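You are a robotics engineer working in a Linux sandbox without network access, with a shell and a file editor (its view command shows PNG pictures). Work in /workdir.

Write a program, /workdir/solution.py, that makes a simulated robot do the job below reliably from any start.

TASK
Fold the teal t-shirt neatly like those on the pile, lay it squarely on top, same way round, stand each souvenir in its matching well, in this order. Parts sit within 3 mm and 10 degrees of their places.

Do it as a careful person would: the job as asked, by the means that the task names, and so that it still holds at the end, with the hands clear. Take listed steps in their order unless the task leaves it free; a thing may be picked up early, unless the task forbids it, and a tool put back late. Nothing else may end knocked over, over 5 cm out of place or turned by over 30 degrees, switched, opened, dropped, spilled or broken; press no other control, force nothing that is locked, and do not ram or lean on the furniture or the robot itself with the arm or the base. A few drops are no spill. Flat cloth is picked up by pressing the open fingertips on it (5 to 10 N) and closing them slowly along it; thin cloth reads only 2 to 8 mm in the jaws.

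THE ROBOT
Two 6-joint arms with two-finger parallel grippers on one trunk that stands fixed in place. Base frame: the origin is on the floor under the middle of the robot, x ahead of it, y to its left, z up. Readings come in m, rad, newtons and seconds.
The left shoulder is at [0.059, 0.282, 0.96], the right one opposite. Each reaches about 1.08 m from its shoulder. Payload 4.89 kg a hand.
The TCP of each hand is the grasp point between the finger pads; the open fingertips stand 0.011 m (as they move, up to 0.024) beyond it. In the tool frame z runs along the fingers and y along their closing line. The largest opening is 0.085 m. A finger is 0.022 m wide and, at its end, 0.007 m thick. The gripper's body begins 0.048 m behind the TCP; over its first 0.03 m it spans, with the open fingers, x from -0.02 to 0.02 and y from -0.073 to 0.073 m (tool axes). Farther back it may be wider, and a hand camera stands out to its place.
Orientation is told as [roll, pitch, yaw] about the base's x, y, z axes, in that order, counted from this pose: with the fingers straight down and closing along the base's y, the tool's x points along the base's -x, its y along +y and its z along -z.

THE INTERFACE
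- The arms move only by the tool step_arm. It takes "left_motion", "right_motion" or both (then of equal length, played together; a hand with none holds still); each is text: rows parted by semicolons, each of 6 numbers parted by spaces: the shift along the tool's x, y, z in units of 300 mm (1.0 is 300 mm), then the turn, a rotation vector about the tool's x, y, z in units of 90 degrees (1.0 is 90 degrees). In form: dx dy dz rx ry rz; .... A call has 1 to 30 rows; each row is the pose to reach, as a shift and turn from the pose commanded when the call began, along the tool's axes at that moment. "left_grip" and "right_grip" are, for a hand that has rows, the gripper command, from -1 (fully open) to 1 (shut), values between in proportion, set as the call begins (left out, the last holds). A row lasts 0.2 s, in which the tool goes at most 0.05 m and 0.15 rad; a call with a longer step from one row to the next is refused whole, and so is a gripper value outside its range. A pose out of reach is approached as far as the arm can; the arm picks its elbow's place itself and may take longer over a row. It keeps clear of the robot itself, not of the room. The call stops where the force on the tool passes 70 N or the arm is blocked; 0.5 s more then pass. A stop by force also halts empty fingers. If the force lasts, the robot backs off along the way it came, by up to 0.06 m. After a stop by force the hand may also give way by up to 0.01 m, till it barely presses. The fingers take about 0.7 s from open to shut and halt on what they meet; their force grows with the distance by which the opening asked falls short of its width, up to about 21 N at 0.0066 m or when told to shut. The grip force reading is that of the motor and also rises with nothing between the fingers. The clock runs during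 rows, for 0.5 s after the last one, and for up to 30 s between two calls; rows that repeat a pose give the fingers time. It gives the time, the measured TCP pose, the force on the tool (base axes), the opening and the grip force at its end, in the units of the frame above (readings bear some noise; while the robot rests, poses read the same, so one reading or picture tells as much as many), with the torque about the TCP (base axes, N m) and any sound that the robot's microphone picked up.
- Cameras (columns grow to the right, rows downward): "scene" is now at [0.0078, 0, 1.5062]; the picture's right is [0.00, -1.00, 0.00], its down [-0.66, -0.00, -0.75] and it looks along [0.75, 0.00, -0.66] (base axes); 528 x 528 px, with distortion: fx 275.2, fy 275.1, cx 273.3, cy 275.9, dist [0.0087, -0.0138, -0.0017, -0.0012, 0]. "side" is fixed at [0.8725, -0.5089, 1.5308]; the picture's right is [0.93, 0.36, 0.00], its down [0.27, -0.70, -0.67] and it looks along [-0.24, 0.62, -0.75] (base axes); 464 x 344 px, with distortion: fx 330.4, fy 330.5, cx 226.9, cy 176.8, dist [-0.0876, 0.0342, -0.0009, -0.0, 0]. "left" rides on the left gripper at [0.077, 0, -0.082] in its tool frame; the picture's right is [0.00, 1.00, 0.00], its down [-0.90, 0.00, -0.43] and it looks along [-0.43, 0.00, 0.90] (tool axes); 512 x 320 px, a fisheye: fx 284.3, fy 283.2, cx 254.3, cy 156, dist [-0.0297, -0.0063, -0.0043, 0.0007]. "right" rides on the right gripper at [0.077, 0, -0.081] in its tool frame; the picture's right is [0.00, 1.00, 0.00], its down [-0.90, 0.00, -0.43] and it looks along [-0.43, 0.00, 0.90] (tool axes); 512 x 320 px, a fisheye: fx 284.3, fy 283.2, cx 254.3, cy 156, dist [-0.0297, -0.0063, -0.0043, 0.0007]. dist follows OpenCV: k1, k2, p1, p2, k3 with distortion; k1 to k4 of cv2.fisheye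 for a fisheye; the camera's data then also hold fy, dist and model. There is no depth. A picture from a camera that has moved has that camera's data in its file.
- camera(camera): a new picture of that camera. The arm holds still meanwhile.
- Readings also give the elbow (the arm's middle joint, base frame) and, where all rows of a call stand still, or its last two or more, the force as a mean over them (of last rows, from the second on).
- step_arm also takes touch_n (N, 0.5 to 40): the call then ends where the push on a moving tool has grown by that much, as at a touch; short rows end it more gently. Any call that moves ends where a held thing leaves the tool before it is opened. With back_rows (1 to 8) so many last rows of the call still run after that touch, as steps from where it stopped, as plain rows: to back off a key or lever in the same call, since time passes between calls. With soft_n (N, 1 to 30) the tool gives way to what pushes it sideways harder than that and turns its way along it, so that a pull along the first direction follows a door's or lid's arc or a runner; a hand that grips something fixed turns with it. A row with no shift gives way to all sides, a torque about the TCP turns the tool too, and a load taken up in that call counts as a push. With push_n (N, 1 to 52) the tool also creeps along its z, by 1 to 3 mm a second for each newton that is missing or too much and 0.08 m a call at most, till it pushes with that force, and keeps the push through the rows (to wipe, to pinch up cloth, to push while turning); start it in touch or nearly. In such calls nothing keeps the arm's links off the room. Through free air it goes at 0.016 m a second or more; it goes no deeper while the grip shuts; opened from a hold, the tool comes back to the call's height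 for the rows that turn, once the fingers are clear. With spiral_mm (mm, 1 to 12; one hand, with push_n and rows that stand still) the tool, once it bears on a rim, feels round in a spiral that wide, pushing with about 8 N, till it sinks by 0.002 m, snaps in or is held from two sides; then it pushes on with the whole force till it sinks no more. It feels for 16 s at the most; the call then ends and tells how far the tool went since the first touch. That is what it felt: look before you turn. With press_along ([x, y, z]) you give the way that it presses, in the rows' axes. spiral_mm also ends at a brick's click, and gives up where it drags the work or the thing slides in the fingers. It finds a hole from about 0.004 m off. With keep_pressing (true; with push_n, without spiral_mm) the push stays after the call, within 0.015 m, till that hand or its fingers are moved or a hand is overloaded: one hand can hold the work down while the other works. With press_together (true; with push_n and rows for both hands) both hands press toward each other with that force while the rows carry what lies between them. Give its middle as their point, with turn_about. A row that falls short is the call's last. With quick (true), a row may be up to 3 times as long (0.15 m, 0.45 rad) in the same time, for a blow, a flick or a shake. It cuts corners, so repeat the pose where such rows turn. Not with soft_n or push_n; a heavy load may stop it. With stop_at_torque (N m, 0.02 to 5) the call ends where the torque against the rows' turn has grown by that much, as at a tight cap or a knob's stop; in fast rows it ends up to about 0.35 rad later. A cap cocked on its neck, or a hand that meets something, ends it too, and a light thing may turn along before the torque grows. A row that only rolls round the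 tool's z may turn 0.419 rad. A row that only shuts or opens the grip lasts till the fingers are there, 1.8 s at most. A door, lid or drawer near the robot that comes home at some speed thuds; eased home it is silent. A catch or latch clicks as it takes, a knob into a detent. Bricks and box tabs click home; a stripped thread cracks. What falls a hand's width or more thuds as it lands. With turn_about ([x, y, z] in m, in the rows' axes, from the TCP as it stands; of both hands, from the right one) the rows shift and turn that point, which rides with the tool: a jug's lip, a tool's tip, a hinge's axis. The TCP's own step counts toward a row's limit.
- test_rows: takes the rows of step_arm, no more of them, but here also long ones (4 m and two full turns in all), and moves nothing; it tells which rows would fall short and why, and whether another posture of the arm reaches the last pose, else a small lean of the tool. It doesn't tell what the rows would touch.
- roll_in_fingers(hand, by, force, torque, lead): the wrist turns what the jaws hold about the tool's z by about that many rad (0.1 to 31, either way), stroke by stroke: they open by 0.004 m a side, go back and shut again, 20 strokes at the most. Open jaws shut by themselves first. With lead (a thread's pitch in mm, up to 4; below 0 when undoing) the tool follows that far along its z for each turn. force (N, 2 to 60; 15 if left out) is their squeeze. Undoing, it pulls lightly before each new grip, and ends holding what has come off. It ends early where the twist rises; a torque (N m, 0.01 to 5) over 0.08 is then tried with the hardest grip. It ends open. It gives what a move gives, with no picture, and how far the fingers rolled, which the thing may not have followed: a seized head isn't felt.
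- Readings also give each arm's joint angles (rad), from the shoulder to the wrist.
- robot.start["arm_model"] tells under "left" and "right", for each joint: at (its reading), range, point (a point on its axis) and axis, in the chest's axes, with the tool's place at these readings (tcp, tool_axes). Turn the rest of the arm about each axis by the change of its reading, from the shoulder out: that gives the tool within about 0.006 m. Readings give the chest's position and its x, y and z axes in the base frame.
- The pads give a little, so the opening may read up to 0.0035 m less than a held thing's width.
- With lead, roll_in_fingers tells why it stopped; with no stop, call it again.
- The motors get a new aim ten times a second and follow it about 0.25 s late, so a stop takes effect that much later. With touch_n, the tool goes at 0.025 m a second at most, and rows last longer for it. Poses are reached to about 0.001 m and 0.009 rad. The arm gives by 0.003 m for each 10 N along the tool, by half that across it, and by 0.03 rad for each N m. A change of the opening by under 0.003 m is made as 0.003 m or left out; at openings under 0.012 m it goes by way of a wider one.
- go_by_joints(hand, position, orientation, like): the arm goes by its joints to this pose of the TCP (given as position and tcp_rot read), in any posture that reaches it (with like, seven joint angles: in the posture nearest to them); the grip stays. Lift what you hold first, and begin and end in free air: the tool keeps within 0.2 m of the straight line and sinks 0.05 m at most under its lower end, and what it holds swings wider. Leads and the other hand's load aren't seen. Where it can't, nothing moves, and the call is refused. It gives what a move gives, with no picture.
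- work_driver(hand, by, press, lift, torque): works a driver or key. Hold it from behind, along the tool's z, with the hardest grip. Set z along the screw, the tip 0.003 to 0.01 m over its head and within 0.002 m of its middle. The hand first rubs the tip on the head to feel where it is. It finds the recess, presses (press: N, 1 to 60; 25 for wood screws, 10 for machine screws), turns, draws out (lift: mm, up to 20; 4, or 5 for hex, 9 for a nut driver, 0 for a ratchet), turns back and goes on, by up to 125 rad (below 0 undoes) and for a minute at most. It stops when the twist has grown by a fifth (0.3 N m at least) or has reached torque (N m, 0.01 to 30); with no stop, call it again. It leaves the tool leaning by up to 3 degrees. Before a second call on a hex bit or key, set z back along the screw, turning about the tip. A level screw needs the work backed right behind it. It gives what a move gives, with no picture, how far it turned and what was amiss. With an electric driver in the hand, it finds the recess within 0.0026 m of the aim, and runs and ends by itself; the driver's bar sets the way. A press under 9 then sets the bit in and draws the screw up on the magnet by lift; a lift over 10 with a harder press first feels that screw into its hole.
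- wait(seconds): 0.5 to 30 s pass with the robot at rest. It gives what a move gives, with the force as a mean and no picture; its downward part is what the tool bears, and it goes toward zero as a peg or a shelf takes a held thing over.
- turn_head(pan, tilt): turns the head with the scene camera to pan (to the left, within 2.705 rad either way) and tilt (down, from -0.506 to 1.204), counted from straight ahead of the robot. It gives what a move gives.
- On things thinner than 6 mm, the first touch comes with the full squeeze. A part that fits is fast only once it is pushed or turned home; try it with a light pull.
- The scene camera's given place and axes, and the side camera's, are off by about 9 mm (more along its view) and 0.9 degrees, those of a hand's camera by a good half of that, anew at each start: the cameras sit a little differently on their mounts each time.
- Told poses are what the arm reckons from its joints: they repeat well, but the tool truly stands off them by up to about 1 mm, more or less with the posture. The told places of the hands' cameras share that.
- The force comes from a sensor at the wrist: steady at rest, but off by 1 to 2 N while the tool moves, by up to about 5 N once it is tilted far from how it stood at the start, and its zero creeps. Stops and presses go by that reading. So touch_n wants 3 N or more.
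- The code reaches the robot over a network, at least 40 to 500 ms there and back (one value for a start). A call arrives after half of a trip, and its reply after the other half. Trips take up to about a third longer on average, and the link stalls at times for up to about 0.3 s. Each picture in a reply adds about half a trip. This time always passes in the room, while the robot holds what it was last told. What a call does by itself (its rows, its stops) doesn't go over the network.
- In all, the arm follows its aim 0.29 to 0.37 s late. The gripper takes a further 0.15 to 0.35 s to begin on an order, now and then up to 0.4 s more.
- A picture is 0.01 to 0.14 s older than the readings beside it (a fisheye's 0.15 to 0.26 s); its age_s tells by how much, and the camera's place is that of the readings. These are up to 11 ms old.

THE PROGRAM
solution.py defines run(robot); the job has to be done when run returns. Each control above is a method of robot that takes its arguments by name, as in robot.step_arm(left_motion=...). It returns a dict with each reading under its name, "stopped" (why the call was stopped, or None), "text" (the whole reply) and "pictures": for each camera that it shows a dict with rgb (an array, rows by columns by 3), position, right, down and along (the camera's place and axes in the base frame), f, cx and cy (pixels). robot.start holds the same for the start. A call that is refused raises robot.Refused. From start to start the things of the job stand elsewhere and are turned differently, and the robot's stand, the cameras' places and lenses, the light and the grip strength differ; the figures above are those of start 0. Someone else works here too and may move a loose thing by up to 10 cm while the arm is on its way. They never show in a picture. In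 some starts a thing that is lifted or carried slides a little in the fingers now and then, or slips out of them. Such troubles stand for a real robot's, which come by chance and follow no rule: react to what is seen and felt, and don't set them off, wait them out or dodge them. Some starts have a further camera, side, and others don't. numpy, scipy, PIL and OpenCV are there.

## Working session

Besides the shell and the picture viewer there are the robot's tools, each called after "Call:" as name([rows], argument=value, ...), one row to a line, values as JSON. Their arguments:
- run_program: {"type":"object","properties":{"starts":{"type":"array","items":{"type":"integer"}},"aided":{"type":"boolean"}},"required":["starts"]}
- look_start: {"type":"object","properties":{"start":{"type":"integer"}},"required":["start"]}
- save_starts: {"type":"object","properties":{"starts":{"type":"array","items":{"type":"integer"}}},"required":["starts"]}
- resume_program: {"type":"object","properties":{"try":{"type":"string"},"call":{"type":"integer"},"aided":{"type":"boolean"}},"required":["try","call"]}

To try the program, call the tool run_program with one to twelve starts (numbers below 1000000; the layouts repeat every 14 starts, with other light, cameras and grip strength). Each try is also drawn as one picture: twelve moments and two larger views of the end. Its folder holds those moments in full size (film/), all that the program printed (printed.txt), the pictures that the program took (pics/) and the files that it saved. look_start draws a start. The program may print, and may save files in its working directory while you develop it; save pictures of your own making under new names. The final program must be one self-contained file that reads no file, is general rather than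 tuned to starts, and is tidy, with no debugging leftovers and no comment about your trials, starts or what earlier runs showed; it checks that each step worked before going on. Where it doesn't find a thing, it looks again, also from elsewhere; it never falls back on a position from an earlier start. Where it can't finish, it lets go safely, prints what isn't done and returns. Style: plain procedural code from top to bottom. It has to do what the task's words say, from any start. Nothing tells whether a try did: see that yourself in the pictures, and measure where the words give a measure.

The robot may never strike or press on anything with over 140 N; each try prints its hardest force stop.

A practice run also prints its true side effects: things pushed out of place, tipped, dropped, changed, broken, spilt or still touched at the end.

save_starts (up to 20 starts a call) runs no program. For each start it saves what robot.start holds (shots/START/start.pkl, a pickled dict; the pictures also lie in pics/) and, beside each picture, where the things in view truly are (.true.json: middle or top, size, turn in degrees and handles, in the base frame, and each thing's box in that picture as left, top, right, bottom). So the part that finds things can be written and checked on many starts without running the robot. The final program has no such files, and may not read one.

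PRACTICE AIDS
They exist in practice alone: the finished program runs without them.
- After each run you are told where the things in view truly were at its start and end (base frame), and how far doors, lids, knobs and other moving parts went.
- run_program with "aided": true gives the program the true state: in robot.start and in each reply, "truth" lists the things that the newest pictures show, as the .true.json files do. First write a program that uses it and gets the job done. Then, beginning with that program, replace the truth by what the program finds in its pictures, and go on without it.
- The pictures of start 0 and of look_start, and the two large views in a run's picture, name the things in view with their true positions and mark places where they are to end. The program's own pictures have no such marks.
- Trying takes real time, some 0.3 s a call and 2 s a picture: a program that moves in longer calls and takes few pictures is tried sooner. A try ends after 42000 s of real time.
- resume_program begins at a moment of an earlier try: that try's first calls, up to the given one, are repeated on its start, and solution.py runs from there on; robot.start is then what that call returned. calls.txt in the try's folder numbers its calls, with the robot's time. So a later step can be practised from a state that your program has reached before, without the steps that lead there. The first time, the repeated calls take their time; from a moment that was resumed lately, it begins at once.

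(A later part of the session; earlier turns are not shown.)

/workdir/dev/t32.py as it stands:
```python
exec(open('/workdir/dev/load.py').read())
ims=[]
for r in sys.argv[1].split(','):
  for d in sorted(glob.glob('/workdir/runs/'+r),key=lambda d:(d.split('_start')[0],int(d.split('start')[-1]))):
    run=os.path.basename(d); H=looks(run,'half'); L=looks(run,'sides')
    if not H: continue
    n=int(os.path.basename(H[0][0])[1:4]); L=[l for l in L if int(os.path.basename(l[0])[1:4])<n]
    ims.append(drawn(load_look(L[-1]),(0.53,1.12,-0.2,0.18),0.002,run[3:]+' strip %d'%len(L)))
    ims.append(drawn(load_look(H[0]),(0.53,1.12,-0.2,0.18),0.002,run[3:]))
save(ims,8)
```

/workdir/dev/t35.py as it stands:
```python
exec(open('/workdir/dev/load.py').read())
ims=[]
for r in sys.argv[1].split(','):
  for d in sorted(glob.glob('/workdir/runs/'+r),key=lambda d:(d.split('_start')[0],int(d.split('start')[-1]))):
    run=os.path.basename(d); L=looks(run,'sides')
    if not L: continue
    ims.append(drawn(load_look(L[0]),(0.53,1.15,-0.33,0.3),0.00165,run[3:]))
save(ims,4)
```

Call:
run_program(starts=[0,1,2,3,4,5,6,7,8,9,10,11], aided=true)

```text
start 0: the program ran to its end; ended at 409 s after 196 calls; force stops 0; side effects: od pile was pushed out of place; picture: runs/023_start0/film.png
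truly, at the start (base frame, m): teal t-shirt middle [0.744, -0.255, 0.766], its own corners (two of the hem, then the upper outer ends) [[0.692, -0.284, 0.746], [0.713, -0.235, 0.742], [0.758, -0.288, 0.741], [0.727, -0.11, 0.747]], the middle of its top edge [0.78, -0.213, 0.742], 20% lying open; souvenir stand middle [0.896, 0.136, 0.747], turned -163.0 degrees; white souvenir pawn middle [0.691, 0.142, 0.762], turned -91.0 degrees; yellow souvenir cube middle [0.836, 0.264, 0.752], turned 6.0 degrees; red souvenir house middle [0.809, 0.013, 0.758], turned -1.0 degrees; purple souvenir tower middle [0.677, 0.294, 0.767], turned 101.0 degrees; orange souvenir vase middle [0.708, -0.007, 0.763], turned 61.0 degrees
truly, at the end (base frame, m): teal t-shirt middle [0.809, -0.278, 0.796], its own corners (two of the hem, then the upper outer ends) [[0.884, -0.195, 0.791], [0.951, -0.271, 0.787], [0.802, -0.238, 0.807], [0.85, -0.238, 0.792]], the middle of its top edge [0.92, -0.216, 0.793], 28% lying open; souvenir stand middle [0.93, 0.356, 0.747], turned -163.0 degrees; white souvenir pawn middle [0.615, 0.456, 0.762], turned -90.0 degrees; yellow souvenir cube middle [0.615, 0.395, 0.752], turned 2.0 degrees; red souvenir house middle [0.615, 0.337, 0.758], turned 2.0 degrees; purple souvenir tower middle [0.677, 0.294, 0.767], turned 101.0 degrees; orange souvenir vase middle [0.675, 0.367, 0.763], turned 62.0 degrees; folded teal t-shirt middle [0.817, -0.275, 0.771], turned -57.0 degrees; folded teal t-shirt middle [0.825, -0.274, 0.75], turned -59.0 degrees
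(1, 1, 0.11) None

start 1: the program ran to its end; ended at 299 s after 155 calls; force stops 0; side effects: od tee is still touched; picture: runs/023_start1/film.png
truly, at the start (base frame, m): teal t-shirt middle [0.861, -0.228, 0.766], its own corners (two of the hem, then the upper outer ends) [[0.818, -0.27, 0.746], [0.825, -0.217, 0.742], [0.882, -0.255, 0.741], [0.804, -0.094, 0.747]], the middle of its top edge [0.883, -0.177, 0.742], 20% lying open; souvenir stand middle [0.885, 0.235, 0.747], turned -54.0 degrees; white souvenir pawn middle [0.821, 0.095, 0.762], turned 174.0 degrees; yellow souvenir cube middle [0.729, 0.234, 0.752], turned 75.0 degrees; red souvenir house middle [1.028, -0.001, 0.758], turned 112.0 degrees; purple souvenir tower middle [0.764, -0.145, 0.767], turned 67.0 degrees; orange souvenir vase middle [0.749, -0.033, 0.763], turned 11.0 degrees
truly, at the end (base frame, m): teal t-shirt middle [0.871, 0.043, 0.747], its own corners (two of the hem, then the upper outer ends) [[1.086, 0.144, 0.768], [1.092, -0.079, 0.769], [0.731, 0.052, 0.765], [0.737, 0.182, 0.76]], the middle of its top edge [0.651, 0.044, 0.742], 68% lying open; souvenir stand middle [0.93, 0.355, 0.747], turned -54.0 degrees; white souvenir pawn middle [0.736, 0.38, 0.762], turned 165.0 degrees; yellow souvenir cube middle [0.676, 0.395, 0.752], turned 75.0 degrees; red souvenir house middle [0.66, 0.335, 0.758], turned 153.0 degrees; purple souvenir tower middle [0.675, 0.455, 0.767], turned 68.0 degrees; orange souvenir vase middle [0.719, 0.321, 0.763], turned 12.0 degrees
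sides the arms were held up
(1, 1, 0.14) the arms were held up

start 2: the program ran to its end; ended at 406 s after 200 calls; force stops 0; side effects: od pile was pushed out of place; picture: runs/023_start2/film.png
truly, at the start (base frame, m): teal t-shirt middle [0.873, -0.325, 0.766], its own corners (two of the hem, then the upper outer ends) [[0.825, -0.36, 0.746], [0.84, -0.308, 0.742], [0.891, -0.355, 0.741], [0.838, -0.183, 0.747]], the middle of its top edge [0.904, -0.278, 0.742], 20% lying open; souvenir stand middle [0.934, 0.164, 0.747], turned -143.0 degrees; white souvenir pawn middle [0.77, -0.024, 0.762], turned -117.0 degrees; yellow souvenir cube middle [0.857, -0.127, 0.752], turned 142.0 degrees; red souvenir house middle [0.676, 0.246, 0.758], turned -102.0 degrees; purple souvenir tower middle [0.791, 0.022, 0.767], turned -4.0 degrees; orange souvenir vase middle [0.773, 0.111, 0.763], turned -160.0 degrees
truly, at the end (base frame, m): teal t-shirt middle [0.732, -0.268, 0.795], its own corners (two of the hem, then the upper outer ends) [[0.825, -0.154, 0.747], [0.83, -0.322, 0.799], [0.78, -0.274, 0.794], [0.774, -0.238, 0.791]], the middle of its top edge [0.849, -0.236, 0.782], 29% lying open; souvenir stand middle [0.93, 0.355, 0.747], turned -143.0 degrees; white souvenir pawn middle [0.621, 0.455, 0.762], turned -117.0 degrees; yellow souvenir cube middle [0.606, 0.396, 0.752], turned 144.0 degrees; red souvenir house middle [0.59, 0.335, 0.758], turned -101.0 degrees; purple souvenir tower middle [0.681, 0.396, 0.767], turned -3.0 degrees; orange souvenir vase middle [0.652, 0.336, 0.763], turned -159.0 degrees; folded teal t-shirt middle [0.738, -0.274, 0.771], turned -79.0 degrees; folded teal t-shirt middle [0.756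, -0.273, 0.75], turned -83.0 degrees
(2, 1, 0.075) None

start 3: the program ran to its end; ended at 367 s after 214 calls; force stops 0; side effects: od pile was pushed out of place; picture: runs/023_start3/film.png
truly, at the start (base frame, m): teal t-shirt middle [0.753, -0.377, 0.766], its own corners (two of the hem, then the upper outer ends) [[0.693, -0.38, 0.746], [0.734, -0.345, 0.742], [0.75, -0.412, 0.741], [0.801, -0.239, 0.747]], the middle of its top edge [0.804, -0.355, 0.742], 20% lying open; souvenir stand middle [0.933, 0.16, 0.747], turned -130.0 degrees; white souvenir pawn middle [0.686, 0.164, 0.762], turned -30.0 degrees; yellow souvenir cube middle [0.819, -0.02, 0.752], turned 137.0 degrees; red souvenir house middle [0.707, 0.067, 0.758], turned -5.0 degrees; purple souvenir tower middle [0.745, 0.243, 0.767], turned 96.0 degrees; orange souvenir vase middle [0.723, -0.155, 0.763], turned -95.0 degrees
truly, at the end (base frame, m): teal t-shirt middle [0.712, -0.265, 0.797], its own corners (two of the hem, then the upper outer ends) [[0.789, -0.174, 0.79], [0.821, -0.292, 0.783], [0.783, -0.251, 0.789], [0.767, -0.243, 0.803]], the middle of its top edge [0.837, -0.218, 0.782], 29% lying open; souvenir stand middle [0.929, 0.355, 0.747], turned -130.0 degrees; white souvenir pawn middle [0.669, 0.363, 0.762], turned -30.0 degrees; yellow souvenir cube middle [0.595, 0.393, 0.752], turned 129.0 degrees; red souvenir house middle [0.594, 0.336, 0.758], turned -5.0 degrees; purple souvenir tower middle [0.638, 0.438, 0.767], turned 90.0 degrees; orange souvenir vase middle [0.654, 0.304, 0.763], turned -96.0 degrees; folded teal t-shirt middle [0.708, -0.262, 0.771], turned -72.0 degrees; folded teal t-shirt middle [0.721, -0.256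, 0.75], turned -75.0 degrees
result the shirt does not lie squarely on the pile
(2, 0, 0.11) the shirt does not lie squarely on the pile

start 4: the program ran to its end; ended at 361 s after 233 calls; force stops 0; side effects: od pile was pushed out of place; picture: runs/023_start4/film.png
truly, at the start (base frame, m): teal t-shirt middle [0.742, -0.218, 0.766], its own corners (two of the hem, then the upper outer ends) [[0.685, -0.236, 0.746], [0.716, -0.192, 0.742], [0.748, -0.253, 0.741], [0.755, -0.073, 0.747]], the middle of its top edge [0.786, -0.184, 0.742], 20% lying open; souvenir stand middle [0.774, 0.062, 0.747], turned 11.0 degrees; white souvenir pawn middle [0.856, 0.294, 0.762], turned 96.0 degrees; yellow souvenir cube middle [0.687, 0.196, 0.752], turned -104.0 degrees; red souvenir house middle [0.925, 0.181, 0.758], turned -4.0 degrees; purple souvenir tower middle [0.923, -0.034, 0.767], turned -161.0 degrees; orange souvenir vase middle [0.614, 0.033, 0.763], turned 38.0 degrees
truly, at the end (base frame, m): teal t-shirt middle [0.812, -0.234, 0.795], its own corners (two of the hem, then the upper outer ends) [[0.909, -0.19, 0.792], [0.949, -0.277, 0.793], [0.866, -0.234, 0.788], [0.871, -0.219, 0.791]], the middle of its top edge [0.934, -0.213, 0.793], 28% lying open; souvenir stand middle [0.929, 0.356, 0.747], turned 11.0 degrees; white souvenir pawn middle [0.651, 0.334, 0.762], turned 95.0 degrees; yellow souvenir cube middle [0.592, 0.334, 0.752], turned -104.0 degrees; red souvenir house middle [0.591, 0.456, 0.758], turned 1.0 degrees; purple souvenir tower middle [0.652, 0.396, 0.767], turned -158.0 degrees; orange souvenir vase middle [0.591, 0.395, 0.763], turned 37.0 degrees; folded teal t-shirt middle [0.811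, -0.238, 0.771], turned -78.0 degrees; folded teal t-shirt middle [0.825, -0.233, 0.75], turned -81.0 degrees
result the shirt does not lie squarely on the pile
(1, 0, 0.075) the shirt does not lie squarely on the pile

start 5: the program ran to its end; ended at 346 s after 209 calls; force stops 0; side effects: od pile was pushed out of place; picture: runs/023_start5/film.png
truly, at the start (base frame, m): teal t-shirt middle [0.836, -0.254, 0.766], its own corners (two of the hem, then the upper outer ends) [[0.779, -0.273, 0.746], [0.809, -0.228, 0.742], [0.843, -0.288, 0.741], [0.846, -0.109, 0.747]], the middle of its top edge [0.879, -0.219, 0.742], 21% lying open; souvenir stand middle [0.927, 0.188, 0.747], turned -145.0 degrees; white souvenir pawn middle [0.689, 0.013, 0.762], turned -130.0 degrees; yellow souvenir cube middle [0.709, 0.223, 0.752], turned 115.0 degrees; red souvenir house middle [0.786, 0.151, 0.758], turned -64.0 degrees; purple souvenir tower middle [0.72, 0.13, 0.767], turned -17.0 degrees; orange souvenir vase middle [0.65, 0.092, 0.763], turned 89.0 degrees
truly, at the end (base frame, m): teal t-shirt middle [0.743, -0.299, 0.792], its own corners (two of the hem, then the upper outer ends) [[0.836, -0.183, 0.78], [0.897, -0.346, 0.78], [0.783, -0.297, 0.786], [0.787, -0.267, 0.787]], the middle of its top edge [0.856, -0.264, 0.79], 31% lying open; souvenir stand middle [0.929, 0.355, 0.747], turned -145.0 degrees; white souvenir pawn middle [0.612, 0.41, 0.762], turned -129.0 degrees; yellow souvenir cube middle [0.613, 0.336, 0.752], turned 118.0 degrees; red souvenir house middle [0.671, 0.41, 0.758], turned -64.0 degrees; purple souvenir tower middle [0.673, 0.35, 0.767], turned -17.0 degrees; orange souvenir vase middle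 [0.612, 0.47, 0.763], turned 89.0 degrees; folded teal t-shirt middle [0.753, -0.307, 0.771], turned -68.0 degrees; folded teal t-shirt middle [0.766, -0.305, 0.75], turned -72.0 degrees
(2, 1, 0.14) None

start 6: the program ran to its end; ended at 347 s after 202 calls; force stops 0; side effects: od pile was pushed out of place; picture: runs/023_start6/film.png
truly, at the start (base frame, m): teal t-shirt middle [0.754, -0.257, 0.766], its own corners (two of the hem, then the upper outer ends) [[0.713, -0.301, 0.746], [0.719, -0.247, 0.742], [0.777, -0.284, 0.741], [0.695, -0.124, 0.747]], the middle of its top edge [0.776, -0.206, 0.742], 20% lying open; souvenir stand middle [0.897, 0.117, 0.747], turned 65.0 degrees; white souvenir pawn middle [0.736, 0.244, 0.762], turned -51.0 degrees; yellow souvenir cube middle [0.808, 0.228, 0.752], turned 91.0 degrees; red souvenir house middle [0.641, 0.013, 0.758], turned -78.0 degrees; purple souvenir tower middle [0.657, 0.287, 0.767], turned -132.0 degrees; orange souvenir vase middle [0.642, 0.14, 0.763], turned 129.0 degrees
truly, at the end (base frame, m): teal t-shirt middle [0.826, -0.257, 0.794], its own corners (two of the hem, then the upper outer ends) [[0.91, -0.168, 0.786], [0.954, -0.247, 0.787], [0.855, -0.207, 0.798], [0.876, -0.216, 0.793]], the middle of its top edge [0.929, -0.205, 0.795], 27% lying open; souvenir stand middle [0.931, 0.355, 0.747], turned 65.0 degrees; white souvenir pawn middle [0.676, 0.395, 0.762], turned -52.0 degrees; yellow souvenir cube middle [0.616, 0.411, 0.752], turned 90.0 degrees; red souvenir house middle [0.615, 0.335, 0.758], turned -78.0 degrees; purple souvenir tower middle [0.616, 0.47, 0.767], turned -121.0 degrees; orange souvenir vase middle [0.676, 0.335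, 0.763], turned 129.0 degrees; folded teal t-shirt middle [0.835, -0.257, 0.771], turned -60.0 degrees; folded teal t-shirt middle [0.847, -0.263, 0.75], turned -62.0 degrees
(1, 0, 0.14) None

start 7: the program ran to its end; ended at 331 s after 204 calls; force stops 0; side effects: od pile was pushed out of place; picture: runs/023_start7/film.png
truly, at the start (base frame, m): teal t-shirt middle [0.835, -0.301, 0.766], its own corners (two of the hem, then the upper outer ends) [[0.785, -0.334, 0.746], [0.802, -0.283, 0.742], [0.851, -0.332, 0.741], [0.805, -0.158, 0.747]], the middle of its top edge [0.867, -0.255, 0.742], 20% lying open; souvenir stand middle [0.894, 0.064, 0.747], turned 99.0 degrees; white souvenir pawn middle [0.864, -0.193, 0.762], turned -167.0 degrees; yellow souvenir cube middle [0.727, 0.041, 0.752], turned 64.0 degrees; red souvenir house middle [0.684, 0.149, 0.758], turned -83.0 degrees; purple souvenir tower middle [0.738, 0.204, 0.767], turned 44.0 degrees; orange souvenir vase middle [0.753, -0.107, 0.763], turned -84.0 degrees
truly, at the end (base frame, m): teal t-shirt middle [0.709, -0.283, 0.795], its own corners (two of the hem, then the upper outer ends) [[0.8, -0.196, 0.8], [0.811, -0.373, 0.784], [0.78, -0.325, 0.791], [0.776, -0.196, 0.803]], the middle of its top edge [0.834, -0.276, 0.783], 32% lying open; souvenir stand middle [0.93, 0.355, 0.747], turned 99.0 degrees; white souvenir pawn middle [0.723, 0.305, 0.762], turned -168.0 degrees; yellow souvenir cube middle [0.619, 0.41, 0.752], turned 67.0 degrees; red souvenir house middle [0.616, 0.334, 0.758], turned -84.0 degrees; purple souvenir tower middle [0.677, 0.335, 0.767], turned 41.0 degrees; orange souvenir vase middle [0.692, 0.41, 0.763], turned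 -84.0 degrees; folded teal t-shirt middle [0.714, -0.281, 0.771], turned -87.0 degrees; folded teal t-shirt middle [0.727, -0.286, 0.75], turned -92.0 degrees
result the shirt does not lie squarely on the pile
(2, 0, 0.14) the shirt does not lie squarely on the pile

start 8: the program ran to its end; ended at 328 s after 208 calls; force stops 0; side effects: od pile was pushed out of place; picture: runs/023_start8/film.png
truly, at the start (base frame, m): teal t-shirt middle [0.85, -0.216, 0.766], its own corners (two of the hem, then the upper outer ends) [[0.805, -0.255, 0.746], [0.815, -0.202, 0.742], [0.87, -0.245, 0.741], [0.803, -0.078, 0.747]], the middle of its top edge [0.876, -0.167, 0.742], 20% lying open; souvenir stand middle [0.823, 0.086, 0.747], turned -4.0 degrees; white souvenir pawn middle [0.82, 0.266, 0.762], turned 59.0 degrees; yellow souvenir cube middle [0.883, 0.304, 0.752], turned 54.0 degrees; red souvenir house middle [0.711, 0.308, 0.758], turned -83.0 degrees; purple souvenir tower middle [0.64, 0.168, 0.767], turned 102.0 degrees; orange souvenir vase middle [0.636, 0.23, 0.763], turned 82.0 degrees; folded teal t-shirt middle [0.745, -0.529, 0.771], turned -77.0 degrees; folded teal t-shirt middle [0.758, -0.528, 0.75], turned -80.0 degrees
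truly, at the end (base frame, m): teal t-shirt middle [0.681, -0.283, 0.796], its own corners (two of the hem, then the upper outer ends) [[0.778, -0.23, 0.784], [0.816, -0.301, 0.794], [0.721, -0.272, 0.787], [0.729, -0.224, 0.796]], the middle of its top edge [0.801, -0.266, 0.801], 27% lying open; souvenir stand middle [0.93, 0.354, 0.747], turned -4.0 degrees; white souvenir pawn middle [0.651, 0.321, 0.762], turned 60.0 degrees; yellow souvenir cube middle [0.591, 0.335, 0.752], turned 55.0 degrees; red souvenir house middle [0.711, 0.308, 0.758], turned -83.0 degrees; purple souvenir tower middle [0.591, 0.456, 0.767], turned 91.0 degrees; orange souvenir vase middle [0.606, 0.394, 0.763], turned 81.0 degrees; folded teal t-shirt middle [0.691, -0.286, 0.771], turned -74.0 degrees; folded teal t-shirt middle [0.706, -0.282, 0.75], turned -78.0 degrees
result the shirt is not folded neatly
(2, 1, 0.11) the shirt is not folded neatly

start 9: the program ran to its end; ended at 372 s after 205 calls; force stops 0; side effects: od pile was pushed out of place; picture: runs/023_start9/film.png
truly, at the start (base frame, m): teal t-shirt middle [0.826, -0.127, 0.766], its own corners (two of the hem, then the upper outer ends) [[0.766, -0.125, 0.746], [0.81, -0.094, 0.742], [0.821, -0.162, 0.741], [0.886, 0.006, 0.747]], the middle of its top edge [0.879, -0.109, 0.742], 20% lying open; souvenir stand middle [0.845, 0.183, 0.747], turned -108.0 degrees; white souvenir pawn middle [0.733, 0.337, 0.762], turned -16.0 degrees; yellow souvenir cube middle [0.638, 0.005, 0.752], turned -35.0 degrees; red souvenir house middle [0.721, 0.276, 0.758], turned -120.0 degrees; purple souvenir tower middle [0.63, 0.242, 0.767], turned 35.0 degrees; orange souvenir vase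 middle [0.826, 0.339, 0.763], turned -170.0 degrees; folded teal t-shirt middle [0.854, -0.488, 0.771], turned -58.0 degrees
truly, at the end (base frame, m): teal t-shirt middle [0.719, -0.291, 0.796], its own corners (two of the hem, then the upper outer ends) [[0.758, -0.178, 0.783], [0.831, -0.303, 0.795], [0.778, -0.272, 0.79], [0.767, -0.218, 0.787]], the middle of its top edge [0.831, -0.224, 0.783], 30% lying open; souvenir stand middle [0.929, 0.355, 0.747], turned -108.0 degrees; white souvenir pawn middle [0.733, 0.337, 0.762], turned -16.0 degrees; yellow souvenir cube middle [0.615, 0.335, 0.752], turned -33.0 degrees; red souvenir house middle [0.614, 0.455, 0.758], turned -119.0 degrees; purple souvenir tower middle [0.661, 0.304, 0.767], turned 33.0 degrees; orange souvenir vase middle [0.63, 0.394, 0.763], turned -170.0 degrees; folded teal t-shirt middle [0.726, -0.298, 0.771], turned -56.0 degrees; folded teal t-shirt middle [0.737, -0.297, 0.75], turned -59.0 degrees
result the shirt does not lie squarely on the pile
(1, 1, 0.075) the shirt does not lie squarely on the pile

start 10: the program ran to its end; ended at 370 s after 224 calls; force stops 0; side effects: od pile was pushed out of place; picture: runs/023_start10/film.png
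truly, at the start (base frame, m): teal t-shirt middle [0.825, -0.372, 0.766], its own corners (two of the hem, then the upper outer ends) [[0.767, -0.389, 0.746], [0.799, -0.345, 0.742], [0.83, -0.407, 0.741], [0.841, -0.227, 0.747]], the middle of its top edge [0.869, -0.339, 0.742], 20% lying open; souvenir stand middle [0.869, 0.124, 0.747], turned 100.0 degrees; white souvenir pawn middle [0.857, -0.002, 0.762], turned -74.0 degrees; yellow souvenir cube middle [0.611, -0.056, 0.752], turned 96.0 degrees; red souvenir house middle [0.747, 0.219, 0.758], turned 76.0 degrees; purple souvenir tower middle [0.666, 0.046, 0.767], turned 58.0 degrees; orange souvenir vase middle [0.637, 0.136, 0.763], turned 144.0 degrees
truly, at the end (base frame, m): teal t-shirt middle [0.745, -0.334, 0.793], its own corners (two of the hem, then the upper outer ends) [[0.801, -0.207, 0.781], [0.895, -0.434, 0.776], [0.786, -0.365, 0.795], [0.782, -0.26, 0.787]], the middle of its top edge [0.863, -0.267, 0.783], 35% lying open; souvenir stand middle [0.931, 0.353, 0.747], turned 100.0 degrees; white souvenir pawn middle [0.607, 0.453, 0.762], turned -74.0 degrees; yellow souvenir cube middle [0.621, 0.392, 0.752], turned 96.0 degrees; red souvenir house middle [0.606, 0.335, 0.758], turned 76.0 degrees; purple souvenir tower middle [0.681, 0.394, 0.767], turned 60.0 degrees; orange souvenir vase middle [0.665, 0.332, 0.763], turned 144.0 degrees; folded teal t-shirt middle [0.754, -0.343, 0.771], turned -65.0 degrees; folded teal t-shirt middle [0.766, -0.346, 0.75], turned -67.0 degrees
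result the shirt does not lie squarely on the pile
(2, 0, 0.075) the shirt does not lie squarely on the pile

start 11: the program ran to its end; ended at 359 s after 214 calls; force stops 0; side effects: od pile was pushed out of place; picture: runs/023_start11/film.png
truly, at the start (base frame, m): teal t-shirt middle [0.748, -0.418, 0.766], its own corners (two of the hem, then the upper outer ends) [[0.689, -0.425, 0.746], [0.727, -0.387, 0.742], [0.749, -0.453, 0.741], [0.787, -0.277, 0.747]], the middle of its top edge [0.798, -0.392, 0.742], 21% lying open; souvenir stand middle [0.858, -0.077, 0.747], turned 115.0 degrees; white souvenir pawn middle [0.664, 0.009, 0.762], turned -45.0 degrees; yellow souvenir cube middle [1.024, 0.005, 0.752], turned -155.0 degrees; red souvenir house middle [0.732, -0.113, 0.758], turned -95.0 degrees; purple souvenir tower middle [0.612, -0.113, 0.767], turned -46.0 degrees; orange souvenir vase middle [0.806, 0.099, 0.763], turned 23.0 degrees; folded teal t-shirt middle [0.812, -0.707, 0.771], turned -77.0 degrees
truly, at the end (base frame, m): teal t-shirt middle [0.706, -0.267, 0.797], its own corners (two of the hem, then the upper outer ends) [[0.795, -0.162, 0.783], [0.823, -0.306, 0.784], [0.714, -0.257, 0.796], [0.767, -0.232, 0.792]], the middle of its top edge [0.829, -0.255, 0.784], 27% lying open; souvenir stand middle [0.931, 0.354, 0.747], turned 121.0 degrees; white souvenir pawn middle [0.769, 0.379, 0.762], turned -45.0 degrees; yellow souvenir cube middle [0.724, 0.334, 0.752], turned -115.0 degrees; red souvenir house middle [0.604, 0.335, 0.758], turned -96.0 degrees; purple souvenir tower middle [0.783, 0.319, 0.767], turned -47.0 degrees; orange souvenir vase middle [0.663, 0.333, 0.763],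 turned 22.0 degrees; folded teal t-shirt middle [0.713, -0.268, 0.771], turned -73.0 degrees; folded teal t-shirt middle [0.726, -0.263, 0.75], turned -75.0 degrees
(1, 0, 0.11) None
```

```bash
cd /workdir; python3 dev/t35.py '023_*'; cp v/a.png v/b.png; python3 dev/t32.py '023_*'; cp v/a.png v/c.png; python3 dev/onpile.py '023_*' | cut -c1-170; for k in 0 1 2 3 4 5 6 7 8 9 10 11; do echo -n "$k "; grep -h -E "neat\?|square\?|spread\?" runs/023_start$k/log.txt | sed -E 's/\[[0-9.]+\|[0-9]+\]//' | tr '\n' ' '; echo; done
```

```text
023_start0 h0 [0.1, 0.031, 0.791] h1 [0.115, -0.07, 0.787] n [0.119, -0.007, 0.793] top 0.821
023_start2 h0 [0.108, 0.101, 0.747] h1 [0.081, -0.065, 0.799] n [0.116, 0.016, 0.782] top 0.82
023_start3 h0 [0.103, 0.062, 0.79] h1 [0.099, -0.06, 0.783] n [0.136, 0.006, 0.782] top 0.823
023_start4 h0 [0.105, 0.026, 0.792] h1 [0.126, -0.068, 0.793] n [0.124, -0.002, 0.793] top 0.816
023_start5 h0 [0.123, 0.084, 0.78] h1 [0.119, -0.09, 0.78] n [0.112, 0.001, 0.79] top 0.818
023_start6 h0 [0.109, 0.04, 0.786] h1 [0.108, -0.051, 0.787] n [0.107, -0.002, 0.795] top 0.818
023_start7 h0 [0.089, 0.08, 0.8] h1 [0.091, -0.097, 0.784] n [0.119, -0.001, 0.783] top 0.817
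023_start8 h0 [0.099, 0.03, 0.784] h1 [0.116, -0.049, 0.794] n [0.111, -0.011, 0.801] top 0.82
023_start9 h0 [0.094, 0.082, 0.783] h1 [0.084, -0.063, 0.795] n [0.128, 0.003, 0.783] top 0.819
023_start10 h0 [0.1, 0.103, 0.781] h1 [0.089, -0.142, 0.776] n [0.131, 0.023, 0.783] top 0.821
023_start11 h0 [0.109, 0.077, 0.783] h1 [0.094, -0.068, 0.784] n [0.115, -0.021, 0.784] top 0.822
0  spread? 0.4698 0.1548 -0.2222 0.198  neat? 0.1922 0.2224 0.2162 0.8737  square? [0.0089, 0.0034] -0.046 -0.0044 737 
1  spread? 0.4837 0.1641 -0.2482 0.2004 
2  spread? 0.4726 0.1503 -0.216 0.1947  neat? 0.2099 0.2165 0.2238 0.9146  square? [-0.0017, 0.0099] -0.0401 0.0015 757 
3  spread? 0.4682 0.1524 -0.19 0.219  neat? 0.1922 0.2196 0.2119 0.9041  square? [0.0158, 0.0085] -0.031 0.011 781 
4  spread? 0.4779 0.162 -0.244 0.1846  neat? 0.1886 0.2114 0.214 0.8848  square? [0.0164, 0.0058] -0.0371 0.0078 787 
5  spread? 0.4968 0.1618 -0.212 0.2122  neat? 0.2098 0.2112 0.2244 0.8956  square? [-0.0, 0.0137] -0.0551 0.0146 745 
6  spread? 0.4776 0.165 -0.238 0.2047  neat? 0.1928 0.2209 0.2074 0.9116  square? [0.0033, 0.002] -0.0499 0.0085 745 
7  spread? 0.4788 0.1525 -0.1969 0.1909  neat? 0.2147 0.2307 0.2319 0.8899  square? [-0.0004, 0.0247] -0.0478 0.0093 774 
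8  spread? 0.4846 0.1648 -0.2428 0.201  neat? 0.1881 0.2283 0.1941 0.8903  square? [0.0049, 0.0015] -0.0526 -0.0006 752 
9  spread? 0.4658 0.151 -0.212 0.2083  neat? 0.1939 0.227 0.2054 0.8975  square? [0.0157, 0.0159] -0.0332 0.0118 763 
10  spread? 0.4826 0.1513 -0.216 0.202  neat? 0.236 0.2207 0.2639 0.8148  square? [0.0125, 0.0305] -0.0373 0.0325 739 
11  spread? 0.4695 0.1638 -0.229 0.217  neat? 0.1925 0.2294 0.2066 0.9155  square? [0.006, 0.0009] -0.0386 0.0 770 
```

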